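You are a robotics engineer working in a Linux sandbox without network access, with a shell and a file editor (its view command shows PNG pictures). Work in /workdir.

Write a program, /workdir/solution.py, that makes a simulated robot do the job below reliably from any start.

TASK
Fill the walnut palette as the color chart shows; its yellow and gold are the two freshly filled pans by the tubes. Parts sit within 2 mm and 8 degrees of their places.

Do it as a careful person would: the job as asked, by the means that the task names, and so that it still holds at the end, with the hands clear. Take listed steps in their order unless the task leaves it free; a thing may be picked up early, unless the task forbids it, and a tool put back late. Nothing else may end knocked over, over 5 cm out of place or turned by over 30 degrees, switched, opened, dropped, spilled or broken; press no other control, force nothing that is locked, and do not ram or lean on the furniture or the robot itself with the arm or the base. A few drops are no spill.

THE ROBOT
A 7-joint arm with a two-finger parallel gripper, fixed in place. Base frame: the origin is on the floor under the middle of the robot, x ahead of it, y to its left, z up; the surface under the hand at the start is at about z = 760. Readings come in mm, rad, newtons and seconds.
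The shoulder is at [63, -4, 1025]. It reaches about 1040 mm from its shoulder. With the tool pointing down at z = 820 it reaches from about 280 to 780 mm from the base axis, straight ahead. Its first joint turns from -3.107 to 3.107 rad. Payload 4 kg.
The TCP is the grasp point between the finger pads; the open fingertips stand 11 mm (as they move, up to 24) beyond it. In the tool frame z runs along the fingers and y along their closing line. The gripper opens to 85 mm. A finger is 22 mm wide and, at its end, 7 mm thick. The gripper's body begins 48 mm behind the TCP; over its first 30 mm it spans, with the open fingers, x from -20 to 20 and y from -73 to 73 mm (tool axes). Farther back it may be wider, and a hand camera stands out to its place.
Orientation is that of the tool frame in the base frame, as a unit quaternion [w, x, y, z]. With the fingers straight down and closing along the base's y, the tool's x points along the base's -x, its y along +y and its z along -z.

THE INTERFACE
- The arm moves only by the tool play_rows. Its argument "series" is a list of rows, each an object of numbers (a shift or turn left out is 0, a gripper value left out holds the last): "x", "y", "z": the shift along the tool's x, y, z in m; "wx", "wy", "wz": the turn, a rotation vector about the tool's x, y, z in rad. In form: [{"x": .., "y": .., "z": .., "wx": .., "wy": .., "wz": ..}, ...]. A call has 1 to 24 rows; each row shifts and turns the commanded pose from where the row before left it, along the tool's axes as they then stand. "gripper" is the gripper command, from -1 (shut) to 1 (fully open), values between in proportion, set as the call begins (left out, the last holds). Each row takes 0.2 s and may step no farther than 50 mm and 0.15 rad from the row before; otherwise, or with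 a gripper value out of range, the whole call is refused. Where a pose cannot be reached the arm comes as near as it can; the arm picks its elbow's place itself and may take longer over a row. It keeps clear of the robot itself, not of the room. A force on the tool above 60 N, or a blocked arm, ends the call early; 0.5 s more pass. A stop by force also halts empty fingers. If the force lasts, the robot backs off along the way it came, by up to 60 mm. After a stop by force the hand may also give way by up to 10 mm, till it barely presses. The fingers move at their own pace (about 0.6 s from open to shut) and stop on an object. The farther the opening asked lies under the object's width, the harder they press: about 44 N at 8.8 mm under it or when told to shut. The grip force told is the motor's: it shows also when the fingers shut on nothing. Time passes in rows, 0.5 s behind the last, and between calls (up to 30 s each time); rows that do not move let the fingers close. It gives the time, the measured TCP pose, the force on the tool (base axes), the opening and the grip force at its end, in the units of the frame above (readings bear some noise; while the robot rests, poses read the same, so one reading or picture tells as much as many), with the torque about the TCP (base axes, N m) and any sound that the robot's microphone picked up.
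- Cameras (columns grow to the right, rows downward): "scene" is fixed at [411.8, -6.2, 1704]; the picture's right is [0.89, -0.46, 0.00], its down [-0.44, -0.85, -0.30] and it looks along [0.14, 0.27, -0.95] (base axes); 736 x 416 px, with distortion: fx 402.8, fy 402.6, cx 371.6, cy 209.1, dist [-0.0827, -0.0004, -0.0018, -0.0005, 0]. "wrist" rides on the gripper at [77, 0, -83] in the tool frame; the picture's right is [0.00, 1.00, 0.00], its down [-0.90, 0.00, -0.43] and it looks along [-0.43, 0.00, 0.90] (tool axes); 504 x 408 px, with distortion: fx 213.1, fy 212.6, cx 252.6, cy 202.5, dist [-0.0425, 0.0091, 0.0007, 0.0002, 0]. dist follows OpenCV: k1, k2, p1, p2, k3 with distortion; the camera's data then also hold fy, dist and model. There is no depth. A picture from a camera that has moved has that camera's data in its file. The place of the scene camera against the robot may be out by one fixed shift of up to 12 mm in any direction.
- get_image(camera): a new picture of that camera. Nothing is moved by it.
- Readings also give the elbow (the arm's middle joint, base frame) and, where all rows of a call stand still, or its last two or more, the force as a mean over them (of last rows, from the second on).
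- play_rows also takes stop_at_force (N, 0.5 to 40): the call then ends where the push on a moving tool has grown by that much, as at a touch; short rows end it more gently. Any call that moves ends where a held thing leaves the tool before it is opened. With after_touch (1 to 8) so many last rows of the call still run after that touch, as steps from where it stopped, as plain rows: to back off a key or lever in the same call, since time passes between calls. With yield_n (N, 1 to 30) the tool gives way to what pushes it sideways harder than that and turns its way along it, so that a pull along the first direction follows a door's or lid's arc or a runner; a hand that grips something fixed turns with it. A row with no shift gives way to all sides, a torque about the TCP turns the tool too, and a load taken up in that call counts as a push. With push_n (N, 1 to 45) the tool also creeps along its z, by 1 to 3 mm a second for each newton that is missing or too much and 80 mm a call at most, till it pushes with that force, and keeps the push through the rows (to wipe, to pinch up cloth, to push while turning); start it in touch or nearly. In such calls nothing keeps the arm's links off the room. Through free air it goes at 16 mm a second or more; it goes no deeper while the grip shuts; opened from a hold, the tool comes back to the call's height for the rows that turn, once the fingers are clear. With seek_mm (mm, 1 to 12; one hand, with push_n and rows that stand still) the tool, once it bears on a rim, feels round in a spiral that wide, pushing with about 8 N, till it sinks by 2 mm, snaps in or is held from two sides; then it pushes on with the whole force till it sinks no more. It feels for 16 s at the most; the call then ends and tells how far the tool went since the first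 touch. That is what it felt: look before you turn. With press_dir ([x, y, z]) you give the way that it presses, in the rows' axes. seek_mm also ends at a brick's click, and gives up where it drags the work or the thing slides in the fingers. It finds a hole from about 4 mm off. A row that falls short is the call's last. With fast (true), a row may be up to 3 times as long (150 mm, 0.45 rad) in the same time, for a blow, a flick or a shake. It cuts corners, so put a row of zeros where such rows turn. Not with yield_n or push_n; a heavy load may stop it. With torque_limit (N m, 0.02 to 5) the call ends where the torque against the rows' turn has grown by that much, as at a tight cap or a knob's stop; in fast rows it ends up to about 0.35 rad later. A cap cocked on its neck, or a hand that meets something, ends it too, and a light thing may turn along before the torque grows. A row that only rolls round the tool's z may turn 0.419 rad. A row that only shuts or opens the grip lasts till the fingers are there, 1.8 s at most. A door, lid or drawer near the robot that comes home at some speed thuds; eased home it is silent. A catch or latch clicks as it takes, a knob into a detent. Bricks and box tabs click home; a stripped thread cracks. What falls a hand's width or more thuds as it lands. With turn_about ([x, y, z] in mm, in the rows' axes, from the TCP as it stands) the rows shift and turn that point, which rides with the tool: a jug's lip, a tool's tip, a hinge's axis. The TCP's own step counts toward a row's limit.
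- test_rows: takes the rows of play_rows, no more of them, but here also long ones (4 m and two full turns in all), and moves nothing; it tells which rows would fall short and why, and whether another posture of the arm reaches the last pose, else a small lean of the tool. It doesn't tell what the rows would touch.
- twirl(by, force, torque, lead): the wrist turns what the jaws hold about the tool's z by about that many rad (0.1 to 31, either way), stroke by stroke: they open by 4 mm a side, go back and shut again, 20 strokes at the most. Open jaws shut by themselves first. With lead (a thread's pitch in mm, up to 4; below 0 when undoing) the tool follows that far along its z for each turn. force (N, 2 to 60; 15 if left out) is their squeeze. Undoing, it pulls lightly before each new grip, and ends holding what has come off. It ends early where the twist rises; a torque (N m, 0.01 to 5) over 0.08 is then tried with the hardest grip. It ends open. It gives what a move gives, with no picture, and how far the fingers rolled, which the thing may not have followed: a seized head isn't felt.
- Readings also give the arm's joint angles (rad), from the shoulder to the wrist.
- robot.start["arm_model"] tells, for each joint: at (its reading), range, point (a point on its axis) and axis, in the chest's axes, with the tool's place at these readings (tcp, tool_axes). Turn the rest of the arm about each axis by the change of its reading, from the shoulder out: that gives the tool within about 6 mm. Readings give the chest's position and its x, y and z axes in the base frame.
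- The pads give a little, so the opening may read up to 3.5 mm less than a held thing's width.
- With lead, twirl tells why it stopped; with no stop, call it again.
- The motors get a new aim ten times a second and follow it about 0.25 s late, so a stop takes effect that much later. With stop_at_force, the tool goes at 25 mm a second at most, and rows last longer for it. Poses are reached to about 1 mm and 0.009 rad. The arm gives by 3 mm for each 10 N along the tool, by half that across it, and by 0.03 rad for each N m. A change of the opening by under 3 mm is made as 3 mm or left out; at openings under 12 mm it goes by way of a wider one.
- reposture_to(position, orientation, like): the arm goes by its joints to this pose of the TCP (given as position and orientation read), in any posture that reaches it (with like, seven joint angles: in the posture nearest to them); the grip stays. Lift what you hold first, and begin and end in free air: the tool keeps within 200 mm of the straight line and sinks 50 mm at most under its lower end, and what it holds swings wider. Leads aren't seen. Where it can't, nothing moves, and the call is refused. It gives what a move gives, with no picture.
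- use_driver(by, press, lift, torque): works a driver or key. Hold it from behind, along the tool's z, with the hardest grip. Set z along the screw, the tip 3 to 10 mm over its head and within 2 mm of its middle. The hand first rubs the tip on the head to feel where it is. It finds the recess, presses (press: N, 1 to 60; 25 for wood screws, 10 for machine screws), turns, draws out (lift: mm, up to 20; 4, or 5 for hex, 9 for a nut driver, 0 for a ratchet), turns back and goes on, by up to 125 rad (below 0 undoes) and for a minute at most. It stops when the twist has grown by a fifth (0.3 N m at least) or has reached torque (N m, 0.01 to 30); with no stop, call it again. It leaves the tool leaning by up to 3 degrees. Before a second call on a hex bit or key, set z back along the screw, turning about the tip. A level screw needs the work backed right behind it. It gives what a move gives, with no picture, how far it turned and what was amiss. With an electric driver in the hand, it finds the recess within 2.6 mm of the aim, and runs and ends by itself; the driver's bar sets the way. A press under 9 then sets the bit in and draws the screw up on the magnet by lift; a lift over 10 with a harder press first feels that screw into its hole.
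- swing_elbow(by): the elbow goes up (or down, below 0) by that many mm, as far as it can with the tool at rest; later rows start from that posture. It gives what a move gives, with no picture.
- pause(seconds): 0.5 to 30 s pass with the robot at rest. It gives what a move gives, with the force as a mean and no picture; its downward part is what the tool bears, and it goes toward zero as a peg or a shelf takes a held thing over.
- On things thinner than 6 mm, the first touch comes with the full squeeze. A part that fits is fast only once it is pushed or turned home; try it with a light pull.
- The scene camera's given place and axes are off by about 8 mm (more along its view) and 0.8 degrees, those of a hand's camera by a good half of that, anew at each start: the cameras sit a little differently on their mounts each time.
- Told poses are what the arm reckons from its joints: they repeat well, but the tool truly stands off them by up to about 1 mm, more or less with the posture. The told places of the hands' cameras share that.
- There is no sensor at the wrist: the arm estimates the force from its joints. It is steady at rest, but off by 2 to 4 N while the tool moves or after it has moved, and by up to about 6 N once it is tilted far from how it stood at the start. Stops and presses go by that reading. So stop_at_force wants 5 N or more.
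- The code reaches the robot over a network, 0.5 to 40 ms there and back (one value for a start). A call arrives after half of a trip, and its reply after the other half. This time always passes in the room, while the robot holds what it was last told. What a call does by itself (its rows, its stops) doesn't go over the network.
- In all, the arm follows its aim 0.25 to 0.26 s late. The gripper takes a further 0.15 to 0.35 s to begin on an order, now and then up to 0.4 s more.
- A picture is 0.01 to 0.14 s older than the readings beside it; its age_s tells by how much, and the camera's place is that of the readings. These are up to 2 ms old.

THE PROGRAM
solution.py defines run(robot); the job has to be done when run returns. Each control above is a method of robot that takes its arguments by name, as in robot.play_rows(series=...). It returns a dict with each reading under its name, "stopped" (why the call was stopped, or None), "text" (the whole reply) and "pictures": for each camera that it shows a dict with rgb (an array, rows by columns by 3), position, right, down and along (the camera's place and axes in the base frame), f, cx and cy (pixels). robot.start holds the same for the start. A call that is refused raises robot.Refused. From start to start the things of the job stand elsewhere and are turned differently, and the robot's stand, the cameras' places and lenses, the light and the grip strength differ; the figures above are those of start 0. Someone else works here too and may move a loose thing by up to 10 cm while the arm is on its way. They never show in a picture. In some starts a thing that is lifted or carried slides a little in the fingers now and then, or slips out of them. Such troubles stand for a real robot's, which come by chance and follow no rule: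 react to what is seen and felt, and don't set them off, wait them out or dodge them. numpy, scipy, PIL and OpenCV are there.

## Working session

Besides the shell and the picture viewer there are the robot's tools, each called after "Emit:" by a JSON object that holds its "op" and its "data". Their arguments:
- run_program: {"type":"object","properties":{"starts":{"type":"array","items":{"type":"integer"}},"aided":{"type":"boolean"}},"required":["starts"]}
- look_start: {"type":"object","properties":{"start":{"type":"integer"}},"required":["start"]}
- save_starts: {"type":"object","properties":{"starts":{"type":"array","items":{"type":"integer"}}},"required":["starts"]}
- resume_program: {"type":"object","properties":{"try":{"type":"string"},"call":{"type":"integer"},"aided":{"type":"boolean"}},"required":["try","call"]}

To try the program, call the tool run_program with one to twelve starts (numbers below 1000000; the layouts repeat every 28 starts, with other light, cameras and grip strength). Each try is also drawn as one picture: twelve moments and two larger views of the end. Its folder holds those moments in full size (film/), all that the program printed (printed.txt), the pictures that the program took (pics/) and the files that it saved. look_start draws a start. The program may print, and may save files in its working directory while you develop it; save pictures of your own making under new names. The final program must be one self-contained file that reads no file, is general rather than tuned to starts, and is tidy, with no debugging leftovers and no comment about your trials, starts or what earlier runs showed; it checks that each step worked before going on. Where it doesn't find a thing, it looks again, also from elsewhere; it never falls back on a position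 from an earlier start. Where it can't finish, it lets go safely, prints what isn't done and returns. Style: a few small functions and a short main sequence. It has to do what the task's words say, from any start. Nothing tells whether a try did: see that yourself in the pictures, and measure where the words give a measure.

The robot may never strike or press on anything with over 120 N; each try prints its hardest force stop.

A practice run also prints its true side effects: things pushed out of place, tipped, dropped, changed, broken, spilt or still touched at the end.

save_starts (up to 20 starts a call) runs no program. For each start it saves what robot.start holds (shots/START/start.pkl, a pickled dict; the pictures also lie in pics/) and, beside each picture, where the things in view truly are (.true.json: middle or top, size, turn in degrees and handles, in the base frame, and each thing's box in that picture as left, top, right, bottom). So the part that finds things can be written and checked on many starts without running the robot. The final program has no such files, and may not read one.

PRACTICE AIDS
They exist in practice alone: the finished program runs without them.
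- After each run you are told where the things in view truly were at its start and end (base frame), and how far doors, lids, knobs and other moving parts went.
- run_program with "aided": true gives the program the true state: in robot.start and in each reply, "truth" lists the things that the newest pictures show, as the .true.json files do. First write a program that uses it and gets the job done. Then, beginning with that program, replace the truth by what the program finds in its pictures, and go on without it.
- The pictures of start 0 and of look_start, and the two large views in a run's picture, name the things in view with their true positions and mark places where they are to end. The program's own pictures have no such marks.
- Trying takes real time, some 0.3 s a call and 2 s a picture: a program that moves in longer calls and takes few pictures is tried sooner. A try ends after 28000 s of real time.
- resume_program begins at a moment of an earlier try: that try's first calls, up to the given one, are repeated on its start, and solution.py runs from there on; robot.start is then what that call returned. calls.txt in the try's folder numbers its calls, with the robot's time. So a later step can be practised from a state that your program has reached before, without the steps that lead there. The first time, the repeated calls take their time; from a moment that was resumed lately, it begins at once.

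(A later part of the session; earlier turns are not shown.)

Emit:
{"op": "run_program", "data": {"starts": [2,3,7,10,15,16,18,22,23,27], "aided": true}}

```text
start 2: the program ran to its end; ended at 72 s after 55 calls; force stops 0; side effects: none; picture: runs/009_start2/film.png
truly, at the start (base frame, mm): arylide yellow deep half pan middle [486.0, 370.0, 765.0], turned 159.0 degrees; quinacridone gold half pan middle [592.0, 324.0, 765.0], turned 57.0 degrees; scarlet half pan middle [686.0, 107.0, 768.0], turned -58.0 degrees; rose half pan middle [364.0, 284.0, 771.0], turned 144.0 degrees; violet half pan middle [733.0, 6.0, 771.0], turned 170.0 degrees; cobalt half pan middle [528.0, -42.0, 771.0], turned 145.0 degrees; olive half pan middle [366.0, 366.0, 771.0], turned 54.0 degrees; slate half pan middle [306.0, 182.0, 771.0], turned -172.0 degrees; lemon whole pan middle [692.0, -50.0, 771.0], turned 90.0 degrees; orange whole pan middle [398.0, 334.0, 771.0], turned 42.0 degrees; crimson whole pan middle [611.0, 31.0, 771.0], turned 48.0 degrees; prussian whole pan middle [310.0, 357.0, 770.0], turned 32.0 degrees; turquoise whole pan middle [564.0, -71.0, 771.0], turned 107.0 degrees; emerald whole pan middle [306.0, 243.0, 771.0], turned 51.0 degrees; chestnut whole pan middle [430.0, 303.0, 771.0], turned 36.0 degrees; black whole pan middle [643.0, -1.0, 771.0], turned 54.0 degrees
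truly, at the end (base frame, mm): arylide yellow deep half pan middle [486.0, 370.0, 765.0], turned 159.0 degrees; quinacridone gold half pan middle [592.0, 324.0, 765.0], turned 57.0 degrees; scarlet half pan middle [686.0, 107.0, 768.0], turned -58.0 degrees; rose half pan middle [364.0, 284.0, 771.0], turned 144.0 degrees; violet half pan middle [733.0, 6.0, 771.0], turned 170.0 degrees; cobalt half pan middle [528.0, -42.0, 771.0], turned 145.0 degrees; olive half pan middle [366.0, 366.0, 771.0], turned 54.0 degrees; slate half pan middle [306.0, 182.0, 771.0], turned -172.0 degrees; lemon whole pan middle [692.0, -50.0, 771.0], turned 90.0 degrees; orange whole pan middle [398.0, 334.0, 771.0], turned 42.0 degrees; crimson whole pan middle [611.0, 31.0, 771.0], turned 48.0 degrees; prussian whole pan middle [310.0, 357.0, 770.0], turned 32.0 degrees; turquoise whole pan middle [564.0, -71.0, 771.0], turned 107.0 degrees; emerald whole pan middle [306.0, 243.0, 771.0], turned 51.0 degrees; chestnut whole pan middle [430.0, 303.0, 771.0], turned 36.0 degrees; black whole pan middle [643.0, -1.0, 771.0], turned 54.0 degrees
[-0.243, 0.227, -0.035, 1.592, 0.003, 1.319, -0.003] 8.2 None
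palette 0.6608451 [(np.float64(0.6019108280254777), 314), (np.float64(0.9012738853503185), 314)]
mount [ 3.8161e+00  1.4888e+00  4.1000e-03 -1.1778e+00 -1.0819e+00 -7.2313e+00
 -1.7000e-03  1.0000e-04 -3.5000e-03] 0.8907014681892332 0.34385888668422193
rise [0.         0.         1.10047622]
mount [-0.0014  0.0089 -0.      0.002  -0.0041 -0.0002 -0.     -0.      0.    ] 0.8907014681892332 0.3438886915236258
palette [519.72710092 167.34551665 783.10047622] -44.9268549676855 offset [-0.55141571  0.10467454  0.19929052] [0.07029131 0.09921084 0.21447768]
['arylide yellow deep half pan', 'black whole pan', 'chestnut whole pan', 'cobalt half pan', 'crimson whole pan', 'emerald whole pan', 'lemon whole pan', 'olive half pan', 'orange whole pan', 'prussian whole pan', 'quinacridone gold half pan', 'rose half pan', 'scarlet half pan', 'slate half pan', 'turquoise whole pan', 'violet half pan']
[-0.037, 0.85, -0.054, 1.274, 0.04, 1.019, -0.644] 105.10385537147522

start 3: the program ran to its end; ended at 70 s after 52 calls; force stops 0; side effects: none; picture: runs/009_start3/film.png
truly, at the start (base frame, mm): arylide yellow deep half pan middle [452.0, 498.0, 765.0], turned 89.0 degrees; quinacridone gold half pan middle [501.0, 424.0, 765.0], turned 13.0 degrees; scarlet half pan middle [550.0, 253.0, 771.0], turned 46.0 degrees; rose half pan middle [208.0, 434.0, 771.0], turned -150.0 degrees; violet half pan middle [618.0, 143.0, 769.0], turned -48.0 degrees; cobalt half pan middle [426.0, 158.0, 771.0], turned -124.0 degrees; olive half pan middle [215.0, 535.0, 771.0], turned -125.0 degrees; slate half pan middle [215.0, 333.0, 769.0], turned 52.0 degrees; lemon whole pan middle [571.0, 116.0, 771.0], turned 18.0 degrees; orange whole pan middle [271.0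, 484.0, 771.0], turned 63.0 degrees; crimson whole pan middle [505.0, 208.0, 771.0], turned 48.0 degrees; prussian whole pan middle [167.0, 501.0, 769.0], turned 12.0 degrees; turquoise whole pan middle [507.0, 108.0, 771.0], turned -73.0 degrees; emerald whole pan middle [148.0, 406.0, 771.0], turned -24.0 degrees; chestnut whole pan middle [324.0, 480.0, 771.0], turned 36.0 degrees; black whole pan middle [537.0, 176.0, 771.0], turned 54.0 degrees
truly, at the end (base frame, mm): arylide yellow deep half pan middle [452.0, 498.0, 765.0], turned 89.0 degrees; quinacridone gold half pan middle [501.0, 424.0, 765.0], turned 13.0 degrees; scarlet half pan middle [550.0, 253.0, 771.0], turned 46.0 degrees; rose half pan middle [208.0, 434.0, 771.0], turned -150.0 degrees; violet half pan middle [618.0, 143.0, 769.0], turned -48.0 degrees; cobalt half pan middle [426.0, 158.0, 771.0], turned -124.0 degrees; olive half pan middle [215.0, 535.0, 771.0], turned -125.0 degrees; slate half pan middle [215.0, 333.0, 769.0], turned 52.0 degrees; lemon whole pan middle [571.0, 116.0, 771.0], turned 18.0 degrees; orange whole pan middle [271.0, 484.0, 771.0], turned 63.0 degrees; crimson whole pan middle [505.0, 208.0, 771.0], turned 48.0 degrees; prussian whole pan middle [167.0, 501.0, 769.0], turned 12.0 degrees; turquoise whole pan middle [507.0, 108.0, 771.0], turned -73.0 degrees; emerald whole pan middle [148.0, 406.0, 771.0], turned -24.0 degrees; chestnut whole pan middle [324.0, 480.0, 771.0], turned 36.0 degrees; black whole pan middle [537.0, 176.0, 771.0], turned 54.0 degrees
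[0.887, 0.23, 0.003, 1.585, -0.003, 1.328, 0.007] 7.2 None
palette 0.7962458 [(np.float64(0.5859872611464968), 314), (np.float64(0.8694267515923567), 314)]
mount [ 4.4869e+00  1.7632e+00  3.0000e-04 -1.1279e+00 -1.6807e+00 -4.2747e+00
  5.2000e-03 -2.6000e-03 -6.0000e-04] 0.8628099173553719 0.36102080582577606
rise [0.         0.         0.33692202]
mount [ 0.0001 -0.0011 -0.     -0.0046  0.0063  0.0007  0.      0.      0.    ] 0.8611570247933884 0.3627247388463082
palette [413.6402216  342.89302411 782.33692202] -44.98054673052716 offset [-0.52166361 -0.59918021  0.1368273 ] [0.07680419 0.23790475 0.1881143 ]
['arylide yellow deep half pan', 'black whole pan', 'buff half pan', 'chestnut whole pan', 'cobalt half pan', 'crimson whole pan', 'emerald whole pan', 'lemon whole pan', 'mint half pan', 'olive half pan', 'orange whole pan', 'prussian whole pan', 'quinacridone gold half pan', 'rose half pan', 'scarlet half pan', 'slate half pan', 'turquoise whole pan', 'violet half pan']
[1.183, 0.738, -0.284, 1.555, 0.246, 0.885, 0.225] 112.32591199874878

start 7: the program ran to its end; ended at 103 s after 72 calls; force stops 0; side effects: none; picture: runs/009_start7/film.png
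truly, at the start (base frame, mm): arylide yellow deep half pan middle [576.0, -66.0, 765.0], turned -100.0 degrees; quinacridone gold half pan middle [533.0, -145.0, 765.0], turned 89.0 degrees; scarlet half pan middle [506.0, -360.0, 769.0], turned -66.0 degrees; rose half pan middle [403.0, 44.0, 771.0], turned 67.0 degrees; violet half pan middle [503.0, -487.0, 770.0], turned 142.0 degrees; cobalt half pan middle [301.0, -335.0, 771.0], turned 37.0 degrees; olive half pan middle [499.0, 88.0, 768.0], turned -178.0 degrees; slate half pan middle [359.0, -53.0, 771.0], turned 59.0 degrees; lemon whole pan middle [404.0, -450.0, 771.0], turned 3.0 degrees; orange whole pan middle [468.0, 5.0, 771.0], turned -3.0 degrees; crimson whole pan middle [404.0, -360.0, 771.0], turned 3.0 degrees; prussian whole pan middle [376.0, 89.0, 769.0], turned 59.0 degrees; turquoise whole pan middle [307.0, -424.0, 771.0], turned -13.0 degrees; emerald whole pan middle [338.0, 5.0, 771.0], turned 6.0 degrees; chestnut whole pan middle [468.0, -40.0, 771.0], turned -9.0 degrees; black whole pan middle [404.0, -405.0, 771.0], turned 9.0 degrees
truly, at the end (base frame, mm): arylide yellow deep half pan middle [576.0, -66.0, 765.0], turned -100.0 degrees; scarlet half pan middle [506.0, -360.0, 769.0], turned -66.0 degrees; rose half pan middle [403.0, 44.0, 771.0], turned 67.0 degrees; violet half pan middle [503.0, -487.0, 770.0], turned 142.0 degrees; olive half pan middle [499.0, 88.0, 768.0], turned -178.0 degrees; slate half pan middle [359.0, -53.0, 771.0], turned 59.0 degrees; lemon whole pan middle [404.0, -450.0, 771.0], turned 3.0 degrees; orange whole pan middle [468.0, 5.0, 771.0], turned -3.0 degrees; crimson whole pan middle [404.0, -360.0, 771.0], turned 3.0 degrees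; prussian whole pan middle [376.0, 89.0, 769.0], turned 59.0 degrees; emerald whole pan middle [338.0, 5.0, 771.0], turned 6.0 degrees; chestnut whole pan middle [468.0, -40.0, 771.0], turned -9.0 degrees; black whole pan middle [404.0, -405.0, 771.0], turned 9.0 degrees; buff half pan middle [404.0, -40.0, 771.0], turned 6.0 degrees; mint half pan middle [468.0, -405.0, 771.0], turned 5.0 degrees; porcelain well dish middle [330.0, -285.0, 775.0], turned -90.0 degrees
[-1.065, 0.229, -0.073, 1.59, 0.019, 1.321, -0.017] 6.8 None
palette 0.47244146 [(np.float64(0.5509554140127388), 314), (np.float64(0.9174917491749175), 303)]
mount [-3.94210e+00  3.02790e+00  7.40000e-03 -3.64010e+00  4.09000e-02
  1.10602e+01  6.70000e-03  3.30000e-03 -6.70000e-03] 0.8904593639575972 0.32236071311962156
rise [0.         0.         0.47670637]
mount [ 0.0015  0.002  -0.      0.0015 -0.0058  0.0016 -0.      0.     -0.    ] 0.8904593639575972 0.3236002410522115
palette [ 435.95986031 -200.69061184  782.47670637] -90.08704815115397 offset [-0.32081458 -0.54282988 -0.02391001] [0.13838071 0.16106789 0.08801414]
['arylide yellow deep half pan', 'black whole pan', 'chestnut whole pan', 'cobalt half pan', 'crimson whole pan', 'emerald whole pan', 'lemon whole pan', 'olive half pan', 'orange whole pan', 'prussian whole pan', 'quinacridone gold half pan', 'rose half pan', 'scarlet half pan', 'slate half pan', 'turquoise whole pan', 'violet half pan']
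[-0.644, 0.705, -0.824, 1.915, 0.7, 0.836, 0.843] 138.07911133766174

start 10: the program ran to its end; ended at 77 s after 57 calls; force stops 0; side effects: none; picture: runs/009_start10/film.png
truly, at the start (base frame, mm): arylide yellow deep half pan middle [586.0, 24.0, 765.0], turned 148.0 degrees; quinacridone gold half pan middle [570.0, -17.0, 765.0], turned 5.0 degrees; scarlet half pan middle [504.0, -278.0, 770.0], turned -113.0 degrees; rose half pan middle [404.0, 105.0, 771.0], turned -3.0 degrees; violet half pan middle [484.0, -375.0, 771.0], turned 117.0 degrees; cobalt half pan middle [339.0, -242.0, 771.0], turned -17.0 degrees; olive half pan middle [468.0, 150.0, 771.0], turned 9.0 degrees; slate half pan middle [338.0, 60.0, 771.0], turned 2.0 degrees; lemon whole pan middle [359.0, -370.0, 771.0], turned 69.0 degrees; orange whole pan middle [485.0, 115.0, 771.0], turned -1.0 degrees; crimson whole pan middle [404.0, -260.0, 771.0], turned 3.0 degrees; prussian whole pan middle [420.0, 151.0, 771.0], turned 41.0 degrees; turquoise whole pan middle [308.0, -347.0, 771.0], turned 22.0 degrees; emerald whole pan middle [287.0, 82.0, 770.0], turned 82.0 degrees; chestnut whole pan middle [468.0, 60.0, 771.0], turned -9.0 degrees; black whole pan middle [404.0, -305.0, 771.0], turned 9.0 degrees
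truly, at the end (base frame, mm): arylide yellow deep half pan middle [586.0, 24.0, 765.0], turned 148.0 degrees; quinacridone gold half pan middle [570.0, -17.0, 765.0], turned 5.0 degrees; scarlet half pan middle [504.0, -278.0, 770.0], turned -113.0 degrees; rose half pan middle [404.0, 105.0, 771.0], turned -3.0 degrees; violet half pan middle [484.0, -375.0, 771.0], turned 117.0 degrees; cobalt half pan middle [339.0, -242.0, 771.0], turned -17.0 degrees; olive half pan middle [468.0, 150.0, 771.0], turned 9.0 degrees; slate half pan middle [338.0, 60.0, 771.0], turned 2.0 degrees; lemon whole pan middle [359.0, -370.0, 771.0], turned 69.0 degrees; orange whole pan middle [485.0, 115.0, 771.0], turned -1.0 degrees; crimson whole pan middle [404.0, -260.0, 771.0], turned 3.0 degrees; prussian whole pan middle [420.0, 151.0, 771.0], turned 41.0 degrees; turquoise whole pan middle [308.0, -347.0, 771.0], turned 22.0 degrees; emerald whole pan middle [287.0, 82.0, 770.0], turned 82.0 degrees; chestnut whole pan middle [468.0, 60.0, 771.0], turned -9.0 degrees; black whole pan middle [404.0, -305.0, 771.0], turned 9.0 degrees
[0.23, 0.234, -0.113, 1.581, 0.028, 1.33, -0.026] 7.8 None
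palette 0.26197454 [(np.float64(0.5445859872611465), 314), (np.float64(0.8853503184713376), 314)]
mount [-1.8541e+00 -4.8010e+00 -3.0000e-03  2.8255e+00  6.3150e-01 -9.4210e-01
 -9.8000e-03  7.7000e-03  7.4000e-03] 0.8855721393034826 0.3191639282320848
rise [0.         0.         0.45870386]
mount [ 0.0024 -0.0002  0.      0.0028 -0.0047  0.0015 -0.     -0.     -0.    ] 0.8855721393034826 0.3179519685251041
palette [436.22545881 -99.14829918 782.45870386] -90.04153127796951 offset [ 0.18913987  0.80025492 -0.14139097] [0.10272673 0.1938729  0.19260808]
['arylide yellow deep half pan', 'black whole pan', 'chestnut whole pan', 'cobalt half pan', 'crimson whole pan', 'emerald whole pan', 'lemon whole pan', 'olive half pan', 'orange whole pan', 'prussian whole pan', 'quinacridone gold half pan', 'rose half pan', 'scarlet half pan', 'slate half pan', 'turquoise whole pan', 'violet half pan']
[0.26, 0.286, -0.098, 2.457, 0.073, 0.398, -0.56] 120.00090909004211

start 15: the program ran to its end; ended at 78 s after 54 calls; force stops 0; side effects: none; picture: runs/009_start15/film.png
truly, at the start (base frame, mm): arylide yellow deep half pan middle [564.0, -39.0, 765.0], turned -144.0 degrees; quinacridone gold half pan middle [598.0, -90.0, 765.0], turned 12.0 degrees; scarlet half pan middle [468.0, -310.0, 771.0], turned 1.0 degrees; rose half pan middle [404.0, 55.0, 771.0], turned -3.0 degrees; violet half pan middle [455.0, -434.0, 769.0], turned -85.0 degrees; cobalt half pan middle [349.0, -275.0, 771.0], turned -170.0 degrees; olive half pan middle [497.0, 118.0, 771.0], turned -108.0 degrees; slate half pan middle [338.0, 10.0, 771.0], turned 2.0 degrees; lemon whole pan middle [368.0, -437.0, 769.0], turned 22.0 degrees; orange whole pan middle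 [468.0, 55.0, 771.0], turned -3.0 degrees; crimson whole pan middle [384.0, -316.0, 771.0], turned -23.0 degrees; prussian whole pan middle [406.0, 125.0, 771.0], turned 66.0 degrees; turquoise whole pan middle [302.0, -398.0, 771.0], turned -56.0 degrees; emerald whole pan middle [308.0, 74.0, 771.0], turned -4.0 degrees; chestnut whole pan middle [506.0, 11.0, 770.0], turned 161.0 degrees; black whole pan middle [404.0, -355.0, 771.0], turned 9.0 degrees
truly, at the end (base frame, mm): arylide yellow deep half pan middle [564.0, -39.0, 765.0], turned -144.0 degrees; quinacridone gold half pan middle [598.0, -90.0, 765.0], turned 12.0 degrees; scarlet half pan middle [468.0, -310.0, 771.0], turned 1.0 degrees; rose half pan middle [404.0, 55.0, 771.0], turned -3.0 degrees; violet half pan middle [455.0, -434.0, 769.0], turned -85.0 degrees; cobalt half pan middle [349.0, -275.0, 771.0], turned -170.0 degrees; olive half pan middle [497.0, 118.0, 771.0], turned -108.0 degrees; slate half pan middle [338.0, 10.0, 771.0], turned 2.0 degrees; lemon whole pan middle [368.0, -437.0, 769.0], turned 22.0 degrees; orange whole pan middle [468.0, 55.0, 771.0], turned -3.0 degrees; crimson whole pan middle [384.0, -316.0, 771.0], turned -23.0 degrees; prussian whole pan middle [406.0, 125.0, 771.0], turned 66.0 degrees; turquoise whole pan middle [302.0, -398.0, 771.0], turned -56.0 degrees; emerald whole pan middle [308.0, 74.0, 771.0], turned -4.0 degrees; chestnut whole pan middle [506.0, 11.0, 770.0], turned 161.0 degrees; black whole pan middle [404.0, -355.0, 771.0], turned 9.0 degrees
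[-0.59, 0.232, -0.077, 1.585, 0.014, 1.326, -0.014] 7.5 None
palette 0.6697156 [(np.float64(0.589171974522293), 314), (np.float64(0.8821656050955414), 314)]
mount [ 1.9390e-01  1.7009e+00 -4.3000e-03 -8.1710e-01  2.1271e+00 -6.1341e+00
 -2.3000e-03 -4.5000e-03  2.6000e-03] 0.8855761482675262 0.3426085617454713
rise [0.         0.         0.48293791]
mount [-0.0021  0.0014 -0.     -0.0023 -0.0036 -0.0012 -0.      0.     -0.    ] 0.8855761482675262 0.3434204073160381
palette [ 435.42672979 -150.00130333  782.48293791] -90.0313123081948 offset [-0.42330084 -0.17138168  0.08270085] [0.15031036 0.10234618 0.19675766]
['arylide yellow deep half pan', 'black whole pan', 'chestnut whole pan', 'cobalt half pan', 'crimson whole pan', 'emerald whole pan', 'lemon whole pan', 'olive half pan', 'orange whole pan', 'prussian whole pan', 'quinacridone gold half pan', 'rose half pan', 'scarlet half pan', 'slate half pan', 'turquoise whole pan', 'violet half pan']
[-0.777, 0.672, 0.045, 1.649, -0.04, 0.819, -0.581] 118.97258520126343

start 16: the program ran to its end; ended at 63 s after 45 calls; force stops 0; side effects: none; picture: runs/009_start16/film.png
truly, at the start (base frame, mm): arylide yellow deep half pan middle [541.0, -162.0, 765.0], turned 176.0 degrees; quinacridone gold half pan middle [560.0, -11.0, 765.0], turned 14.0 degrees; scarlet half pan middle [446.0, -310.0, 771.0], turned 66.0 degrees; rose half pan middle [404.0, 55.0, 771.0], turned -3.0 degrees; violet half pan middle [509.0, -415.0, 771.0], turned -142.0 degrees; cobalt half pan middle [287.0, -335.0, 770.0], turned 107.0 degrees; olive half pan middle [468.0, 100.0, 771.0], turned 9.0 degrees; slate half pan middle [323.0, 1.0, 771.0], turned 177.0 degrees; lemon whole pan middle [427.0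, -417.0, 771.0], turned -1.0 degrees; orange whole pan middle [468.0, 55.0, 771.0], turned -3.0 degrees; crimson whole pan middle [404.0, -310.0, 771.0], turned 3.0 degrees; prussian whole pan middle [387.0, 119.0, 771.0], turned 117.0 degrees; turquoise whole pan middle [323.0, -384.0, 771.0], turned -50.0 degrees; emerald whole pan middle [316.0, 64.0, 771.0], turned 155.0 degrees; chestnut whole pan middle [491.0, 15.0, 771.0], turned 163.0 degrees; black whole pan middle [404.0, -355.0, 771.0], turned 9.0 degrees
truly, at the end (base frame, mm): arylide yellow deep half pan middle [541.0, -162.0, 765.0], turned 176.0 degrees; quinacridone gold half pan middle [560.0, -11.0, 765.0], turned 14.0 degrees; scarlet half pan middle [446.0, -310.0, 771.0], turned 66.0 degrees; rose half pan middle [404.0, 55.0, 771.0], turned -3.0 degrees; violet half pan middle [509.0, -415.0, 771.0], turned -142.0 degrees; cobalt half pan middle [288.0, -334.0, 770.0], turned 106.0 degrees; olive half pan middle [468.0, 100.0, 771.0], turned 9.0 degrees; slate half pan middle [323.0, 1.0, 771.0], turned 177.0 degrees; lemon whole pan middle [427.0, -417.0, 771.0], turned -1.0 degrees; orange whole pan middle [468.0, 55.0, 771.0], turned -3.0 degrees; crimson whole pan middle [404.0, -310.0, 771.0], turned 3.0 degrees; prussian whole pan middle [387.0, 119.0, 771.0], turned 117.0 degrees; turquoise whole pan middle [323.0, -384.0, 771.0], turned -50.0 degrees; emerald whole pan middle [316.0, 64.0, 771.0], turned 155.0 degrees; chestnut whole pan middle [491.0, 15.0, 771.0], turned 163.0 degrees; black whole pan middle [404.0, -355.0, 771.0], turned 9.0 degrees
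[0.11, 0.232, -0.042, 1.583, 0.009, 1.33, -0.005] 8.4 None
palette 0.7211478 [(np.float64(0.554140127388535), 314), (np.float64(0.8821656050955414), 314)]
mount [ 2.3596e+00  2.8360e-01  2.3000e-03 -1.3409e+00  9.9260e-01 -7.4714e+00
  1.7000e-03  4.8000e-03  8.0000e-04] 0.8924818108326596 0.33586313120933814
rise [0.         0.         0.73768052]
mount [-0.     -0.0035 -0.      0.0052 -0.0067  0.0015 -0.0001 -0.     -0.    ] 0.8916734033953112 0.3394398239100777
palette [ 435.71148139 -150.22655608  782.73768052] -90.16510863074708 offset [-0.4624343  -0.05315458  0.23749086] [0.21938514 0.17899232 0.16150083]
['arylide yellow deep half pan', 'black whole pan', 'chestnut whole pan', 'cobalt half pan', 'crimson whole pan', 'emerald whole pan', 'lemon whole pan', 'olive half pan', 'orange whole pan', 'prussian whole pan', 'quinacridone gold half pan', 'rose half pan', 'scarlet half pan', 'slate half pan', 'turquoise whole pan', 'violet half pan']
[-1.1, 0.538, -0.173, 1.958, 0.145, 0.656, 1.11] 102.41931319236755

start 18: the program ran to its end; ended at 83 s after 57 calls; force stops 0; side effects: none; picture: runs/009_start18/film.png
truly, at the start (base frame, mm): arylide yellow deep half pan middle [552.0, -59.0, 765.0], turned 128.0 degrees; quinacridone gold half pan middle [598.0, -140.0, 765.0], turned 12.0 degrees; scarlet half pan middle [495.0, -369.0, 771.0], turned 128.0 degrees; rose half pan middle [384.0, -5.0, 771.0], turned -50.0 degrees; violet half pan middle [470.0, -465.0, 771.0], turned 98.0 degrees; cobalt half pan middle [281.0, -378.0, 768.0], turned -70.0 degrees; olive half pan middle [495.0, 53.0, 771.0], turned -80.0 degrees; slate half pan middle [285.0, -28.0, 769.0], turned -179.0 degrees; lemon whole pan middle [376.0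, -447.0, 771.0], turned -108.0 degrees; orange whole pan middle [468.0, 5.0, 771.0], turned -3.0 degrees; crimson whole pan middle [419.0, -364.0, 771.0], turned -101.0 degrees; prussian whole pan middle [442.0, 90.0, 769.0], turned -31.0 degrees; turquoise whole pan middle [338.0, -405.0, 771.0], turned -8.0 degrees; emerald whole pan middle [338.0, 5.0, 771.0], turned 6.0 degrees; chestnut whole pan middle [468.0, -40.0, 771.0], turned -9.0 degrees; black whole pan middle [404.0, -405.0, 771.0], turned 9.0 degrees
truly, at the end (base frame, mm): arylide yellow deep half pan middle [552.0, -59.0, 765.0], turned 128.0 degrees; quinacridone gold half pan middle [598.0, -140.0, 765.0], turned 12.0 degrees; scarlet half pan middle [495.0, -369.0, 771.0], turned 128.0 degrees; rose half pan middle [384.0, -5.0, 771.0], turned -50.0 degrees; violet half pan middle [470.0, -465.0, 771.0], turned 98.0 degrees; cobalt half pan middle [281.0, -378.0, 768.0], turned -70.0 degrees; olive half pan middle [495.0, 53.0, 771.0], turned -80.0 degrees; slate half pan middle [285.0, -28.0, 769.0], turned -180.0 degrees; lemon whole pan middle [376.0, -447.0, 771.0], turned -108.0 degrees; orange whole pan middle [468.0, 5.0, 771.0], turned -3.0 degrees; crimson whole pan middle [419.0, -364.0, 771.0], turned -101.0 degrees; prussian whole pan middle [442.0, 90.0, 769.0], turned -31.0 degrees; turquoise whole pan middle [338.0, -405.0, 771.0], turned -8.0 degrees; emerald whole pan middle [338.0, 5.0, 771.0], turned 6.0 degrees; chestnut whole pan middle [468.0, -40.0, 771.0], turned -9.0 degrees; black whole pan middle [404.0, -405.0, 771.0], turned 9.0 degrees
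[-1.213, 0.234, -0.065, 1.583, 0.019, 1.33, -0.019] 6.1 None
palette 0.5529291 [(np.float64(0.5636942675159236), 314), (np.float64(0.8598726114649682), 314)]
mount [ 1.4081e+00  3.2560e+00  5.3000e-03 -2.6107e+00  2.0759e+00 -5.9504e+00
  3.1000e-03 -3.1000e-03 -5.7000e-03] 0.8586515028432169 0.34771915746305543
rise [0.         0.         0.34200976]
mount [ 0.0012 -0.0015  0.     -0.0103  0.0012 -0.0034  0.      0.0001  0.    ] 0.8619008935824533 0.3539920668788647
palette [ 436.04567647 -200.15540368  782.34200976] -89.88456198930469 offset [-0.38202478 -0.64104078 -0.05799024] [0.17583096 0.1773893  0.1489625 ]
['arylide yellow deep half pan', 'black whole pan', 'chestnut whole pan', 'cobalt half pan', 'crimson whole pan', 'emerald whole pan', 'lemon whole pan', 'olive half pan', 'orange whole pan', 'prussian whole pan', 'quinacridone gold half pan', 'rose half pan', 'scarlet half pan', 'slate half pan', 'turquoise whole pan', 'violet half pan']
[0.065, 0.339, 0.065, 2.356, -0.051, 0.442, -1.421] 106.75248551368713

start 22: the program ran to its end; ended at 79 s after 55 calls; force stops 0; side effects: none; picture: runs/009_start22/film.png
truly, at the start (base frame, mm): arylide yellow deep half pan middle [542.0, 17.0, 765.0], turned 140.0 degrees; quinacridone gold half pan middle [562.0, -94.0, 765.0], turned -120.0 degrees; scarlet half pan middle [468.0, -260.0, 771.0], turned 1.0 degrees; rose half pan middle [404.0, 105.0, 771.0], turned -3.0 degrees; violet half pan middle [468.0, -350.0, 771.0], turned -2.0 degrees; cobalt half pan middle [358.0, -290.0, 771.0], turned 62.0 degrees; olive half pan middle [504.0, 176.0, 770.0], turned -4.0 degrees; slate half pan middle [338.0, 60.0, 771.0], turned 2.0 degrees; lemon whole pan middle [404.0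, -350.0, 771.0], turned 3.0 degrees; orange whole pan middle [453.0, 133.0, 771.0], turned 8.0 degrees; crimson whole pan middle [404.0, -260.0, 771.0], turned 3.0 degrees; prussian whole pan middle [404.0, 150.0, 771.0], turned -7.0 degrees; turquoise whole pan middle [318.0, -324.0, 771.0], turned -83.0 degrees; emerald whole pan middle [281.0, 124.0, 769.0], turned 119.0 degrees; chestnut whole pan middle [472.0, 90.0, 771.0], turned -63.0 degrees; black whole pan middle [404.0, -305.0, 771.0], turned 9.0 degrees
truly, at the end (base frame, mm): arylide yellow deep half pan middle [542.0, 17.0, 765.0], turned 140.0 degrees; quinacridone gold half pan middle [562.0, -94.0, 765.0], turned -120.0 degrees; scarlet half pan middle [468.0, -260.0, 771.0], turned 1.0 degrees; rose half pan middle [404.0, 105.0, 771.0], turned -3.0 degrees; violet half pan middle [468.0, -350.0, 771.0], turned -2.0 degrees; cobalt half pan middle [358.0, -290.0, 771.0], turned 62.0 degrees; olive half pan middle [504.0, 176.0, 770.0], turned -4.0 degrees; slate half pan middle [338.0, 60.0, 771.0], turned 2.0 degrees; lemon whole pan middle [404.0, -350.0, 771.0], turned 3.0 degrees; orange whole pan middle [453.0, 133.0, 771.0], turned 8.0 degrees; crimson whole pan middle [404.0, -260.0, 771.0], turned 3.0 degrees; prussian whole pan middle [404.0, 150.0, 771.0], turned -7.0 degrees; turquoise whole pan middle [318.0, -324.0, 771.0], turned -83.0 degrees; emerald whole pan middle [281.0, 124.0, 769.0], turned 119.0 degrees; chestnut whole pan middle [472.0, 90.0, 771.0], turned -63.0 degrees; black whole pan middle [404.0, -305.0, 771.0], turned 9.0 degrees
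[-0.763, 0.234, -0.096, 1.583, 0.017, 1.326, -0.016] 7.5 None
palette 0.40511808 [(np.float64(0.5828025477707006), 314), (np.float64(0.8630573248407644), 314)]
mount [-4.0214e+00 -1.1215e+00 -3.2000e-03  2.0148e+00  5.0761e+00  4.7820e-01
  4.7000e-03 -3.7000e-03  2.5000e-03] 0.8640132669983416 0.37784244115456145
rise [0.         0.         0.80777692]
mount [-0.0015  0.0027 -0.     -0.0023  0.0006  0.0002  0.      0.      0.    ] 0.8640132669983416 0.3804366831268622
palette [437.36072647 -99.45076282 782.80777692] -89.99228091057581 offset [ 0.54862357  0.22840228 -0.0926498 ] [0.1811913  0.1889655  0.11080572]
['arylide yellow deep half pan', 'black whole pan', 'chestnut whole pan', 'cobalt half pan', 'crimson whole pan', 'emerald whole pan', 'lemon whole pan', 'olive half pan', 'orange whole pan', 'prussian whole pan', 'quinacridone gold half pan', 'rose half pan', 'scarlet half pan', 'slate half pan', 'turquoise whole pan', 'violet half pan']
[0.129, 0.344, -0.468, 2.403, 0.342, 0.456, -0.372] 103.27827501296997

start 23: the program ran to its end; ended at 66 s after 49 calls; force stops 0; side effects: none; picture: runs/009_start23/film.png
truly, at the start (base frame, mm): arylide yellow deep half pan middle [518.0, 342.0, 765.0], turned -8.0 degrees; quinacridone gold half pan middle [522.0, 395.0, 765.0], turned 57.0 degrees; scarlet half pan middle [609.0, 161.0, 771.0], turned 0.0 degrees; rose half pan middle [282.0, 360.0, 771.0], turned 42.0 degrees; violet half pan middle [649.0, 84.0, 771.0], turned 43.0 degrees; cobalt half pan middle [471.0, 78.0, 771.0], turned -123.0 degrees; olive half pan middle [315.0, 468.0, 770.0], turned -72.0 degrees; slate half pan middle [233.0, 234.0, 768.0], turned -76.0 degrees; lemon whole pan middle [614.0, 21.0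, 771.0], turned 81.0 degrees; orange whole pan middle [310.0, 402.0, 771.0], turned 151.0 degrees; crimson whole pan middle [540.0, 102.0, 771.0], turned 48.0 degrees; prussian whole pan middle [250.0, 392.0, 771.0], turned 38.0 degrees; turquoise whole pan middle [541.0, 19.0, 771.0], turned -94.0 degrees; emerald whole pan middle [194.0, 308.0, 771.0], turned -58.0 degrees; chestnut whole pan middle [359.0, 373.0, 771.0], turned 36.0 degrees; black whole pan middle [572.0, 70.0, 771.0], turned 54.0 degrees
truly, at the end (base frame, mm): arylide yellow deep half pan middle [518.0, 342.0, 765.0], turned -8.0 degrees; quinacridone gold half pan middle [522.0, 395.0, 765.0], turned 57.0 degrees; scarlet half pan middle [609.0, 161.0, 771.0], turned 0.0 degrees; rose half pan middle [282.0, 360.0, 771.0], turned 42.0 degrees; violet half pan middle [649.0, 84.0, 771.0], turned 43.0 degrees; cobalt half pan middle [471.0, 78.0, 771.0], turned -123.0 degrees; olive half pan middle [315.0, 468.0, 770.0], turned -72.0 degrees; slate half pan middle [233.0, 234.0, 768.0], turned -76.0 degrees; lemon whole pan middle [614.0, 21.0, 771.0], turned 81.0 degrees; orange whole pan middle [310.0, 402.0, 771.0], turned 151.0 degrees; crimson whole pan middle [540.0, 102.0, 771.0], turned 48.0 degrees; prussian whole pan middle [250.0, 392.0, 771.0], turned 38.0 degrees; turquoise whole pan middle [541.0, 19.0, 771.0], turned -94.0 degrees; emerald whole pan middle [194.0, 308.0, 771.0], turned -58.0 degrees; chestnut whole pan middle [359.0, 373.0, 771.0], turned 36.0 degrees; black whole pan middle [572.0, 70.0, 771.0], turned 54.0 degrees
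[1.089, 0.227, -0.017, 1.592, 0.002, 1.321, 0.002] 6.6 None
palette 0.22469026 [(np.float64(0.3980891719745223), 314), (np.float64(0.37579617834394907), 314)]
palette 0.65932685 [(np.float64(0.5509554140127388), 314), (np.float64(0.9012738853503185), 314)]
mount [-3.2740e+00  3.1050e-01 -1.7000e-03  1.8030e-01  1.7766e+00  5.2690e+00
  3.8000e-03 -3.2000e-03  4.0000e-04] 0.8757446808510638 0.32613795152584457
rise [0.         0.         0.55852873]
mount [-0.0038 -0.0003 -0.      0.0134  0.0007  0.0026 -0.     -0.0001  0.    ] 0.8765957446808511 0.3329680050942449
palette [449.39959314 238.29164042 782.55852873] -44.92667753810413 offset [-0.20460512  0.39079876 -0.041661  ] [0.18847449 0.15522272 0.06245786]
['arylide yellow deep half pan', 'black whole pan', 'chestnut whole pan', 'cobalt half pan', 'crimson whole pan', 'emerald whole pan', 'lemon whole pan', 'olive half pan', 'orange whole pan', 'prussian whole pan', 'quinacridone gold half pan', 'rose half pan', 'scarlet half pan', 'slate half pan', 'turquoise whole pan', 'violet half pan']
[1.094, 0.358, 0.209, 2.316, -0.157, 0.48, -0.518] 97.9564893245697

start 27: the program ran to its end; ended at 72 s after 55 calls; force stops 0; side effects: none; picture: runs/009_start27/film.png
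truly, at the start (base frame, mm): arylide yellow deep half pan middle [451.0, 391.0, 765.0], turned -137.0 degrees; quinacridone gold half pan middle [451.0, 465.0, 765.0], turned 57.0 degrees; scarlet half pan middle [515.0, 218.0, 771.0], turned 46.0 degrees; rose half pan middle [241.0, 453.0, 771.0], turned -95.0 degrees; violet half pan middle [578.0, 154.0, 771.0], turned 43.0 degrees; cobalt half pan middle [429.0, 148.0, 771.0], turned -11.0 degrees; olive half pan middle [225.0, 508.0, 771.0], turned 54.0 degrees; slate half pan middle [146.0, 321.0, 768.0], turned -68.0 degrees; lemon whole pan middle [554.0, 117.0, 771.0], turned -111.0 degrees; orange whole pan middle [274.0, 512.0, 769.0], turned 138.0 degrees; crimson whole pan middle [469.0, 173.0, 771.0], turned 48.0 degrees; prussian whole pan middle [196.0, 487.0, 771.0], turned 123.0 degrees; turquoise whole pan middle [428.0, 58.0, 771.0], turned 79.0 degrees; emerald whole pan middle [176.0, 405.0, 771.0], turned 56.0 degrees; chestnut whole pan middle [300.0, 451.0, 771.0], turned -142.0 degrees; black whole pan middle [501.0, 141.0, 771.0], turned 54.0 degrees
truly, at the end (base frame, mm): arylide yellow deep half pan middle [451.0, 391.0, 765.0], turned -137.0 degrees; quinacridone gold half pan middle [451.0, 465.0, 765.0], turned 57.0 degrees; scarlet half pan middle [515.0, 218.0, 771.0], turned 46.0 degrees; rose half pan middle [241.0, 453.0, 771.0], turned -95.0 degrees; violet half pan middle [578.0, 154.0, 771.0], turned 43.0 degrees; cobalt half pan middle [429.0, 148.0, 771.0], turned -11.0 degrees; olive half pan middle [225.0, 508.0, 771.0], turned 54.0 degrees; slate half pan middle [146.0, 321.0, 768.0], turned -68.0 degrees; lemon whole pan middle [554.0, 117.0, 771.0], turned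 -111.0 degrees; orange whole pan middle [274.0, 512.0, 769.0], turned 138.0 degrees; crimson whole pan middle [469.0, 173.0, 771.0], turned 48.0 degrees; prussian whole pan middle [196.0, 487.0, 771.0], turned 123.0 degrees; turquoise whole pan middle [428.0, 58.0, 771.0], turned 79.0 degrees; emerald whole pan middle [176.0, 405.0, 771.0], turned 56.0 degrees; chestnut whole pan middle [300.0, 451.0, 771.0], turned -142.0 degrees; black whole pan middle [501.0, 141.0, 771.0], turned 54.0 degrees
[0.48, 0.23, -0.042, 1.587, 0.012, 1.325, -0.009] 7.9 None
palette 0.6414504 [(np.float64(0.5414012738853503), 314), (np.float64(0.9012738853503185), 314)]
mount [-3.9453e+00  2.5206e+00  4.3000e-03 -2.3606e+00  4.3060e+00 -4.7160e-01
  1.0000e-04  4.0000e-04 -4.0000e-03] 0.8799342105263158 0.32918417992968063
rise [0.         0.         0.27615358]
mount [ 0.0017 -0.0005  0.      0.0051  0.0022  0.0017  0.     -0.     -0.    ] 0.8791118421052632 0.3311311173648353
palette [378.15602617 308.76344459 782.27615358] -44.98459878780401 offset [-0.70622833  0.57442505 -0.02389383] [0.15408724 0.14823429 0.13870461]
['arylide yellow deep half pan', 'black whole pan', 'chestnut whole pan', 'cobalt half pan', 'crimson whole pan', 'emerald whole pan', 'lemon whole pan', 'olive half pan', 'orange whole pan', 'prussian whole pan', 'quinacridone gold half pan', 'rose half pan', 'scarlet half pan', 'slate half pan', 'turquoise whole pan', 'violet half pan']
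[0.401, 0.625, 0.145, 1.751, -0.127, 0.775, -0.813] 105.0938994884491
```

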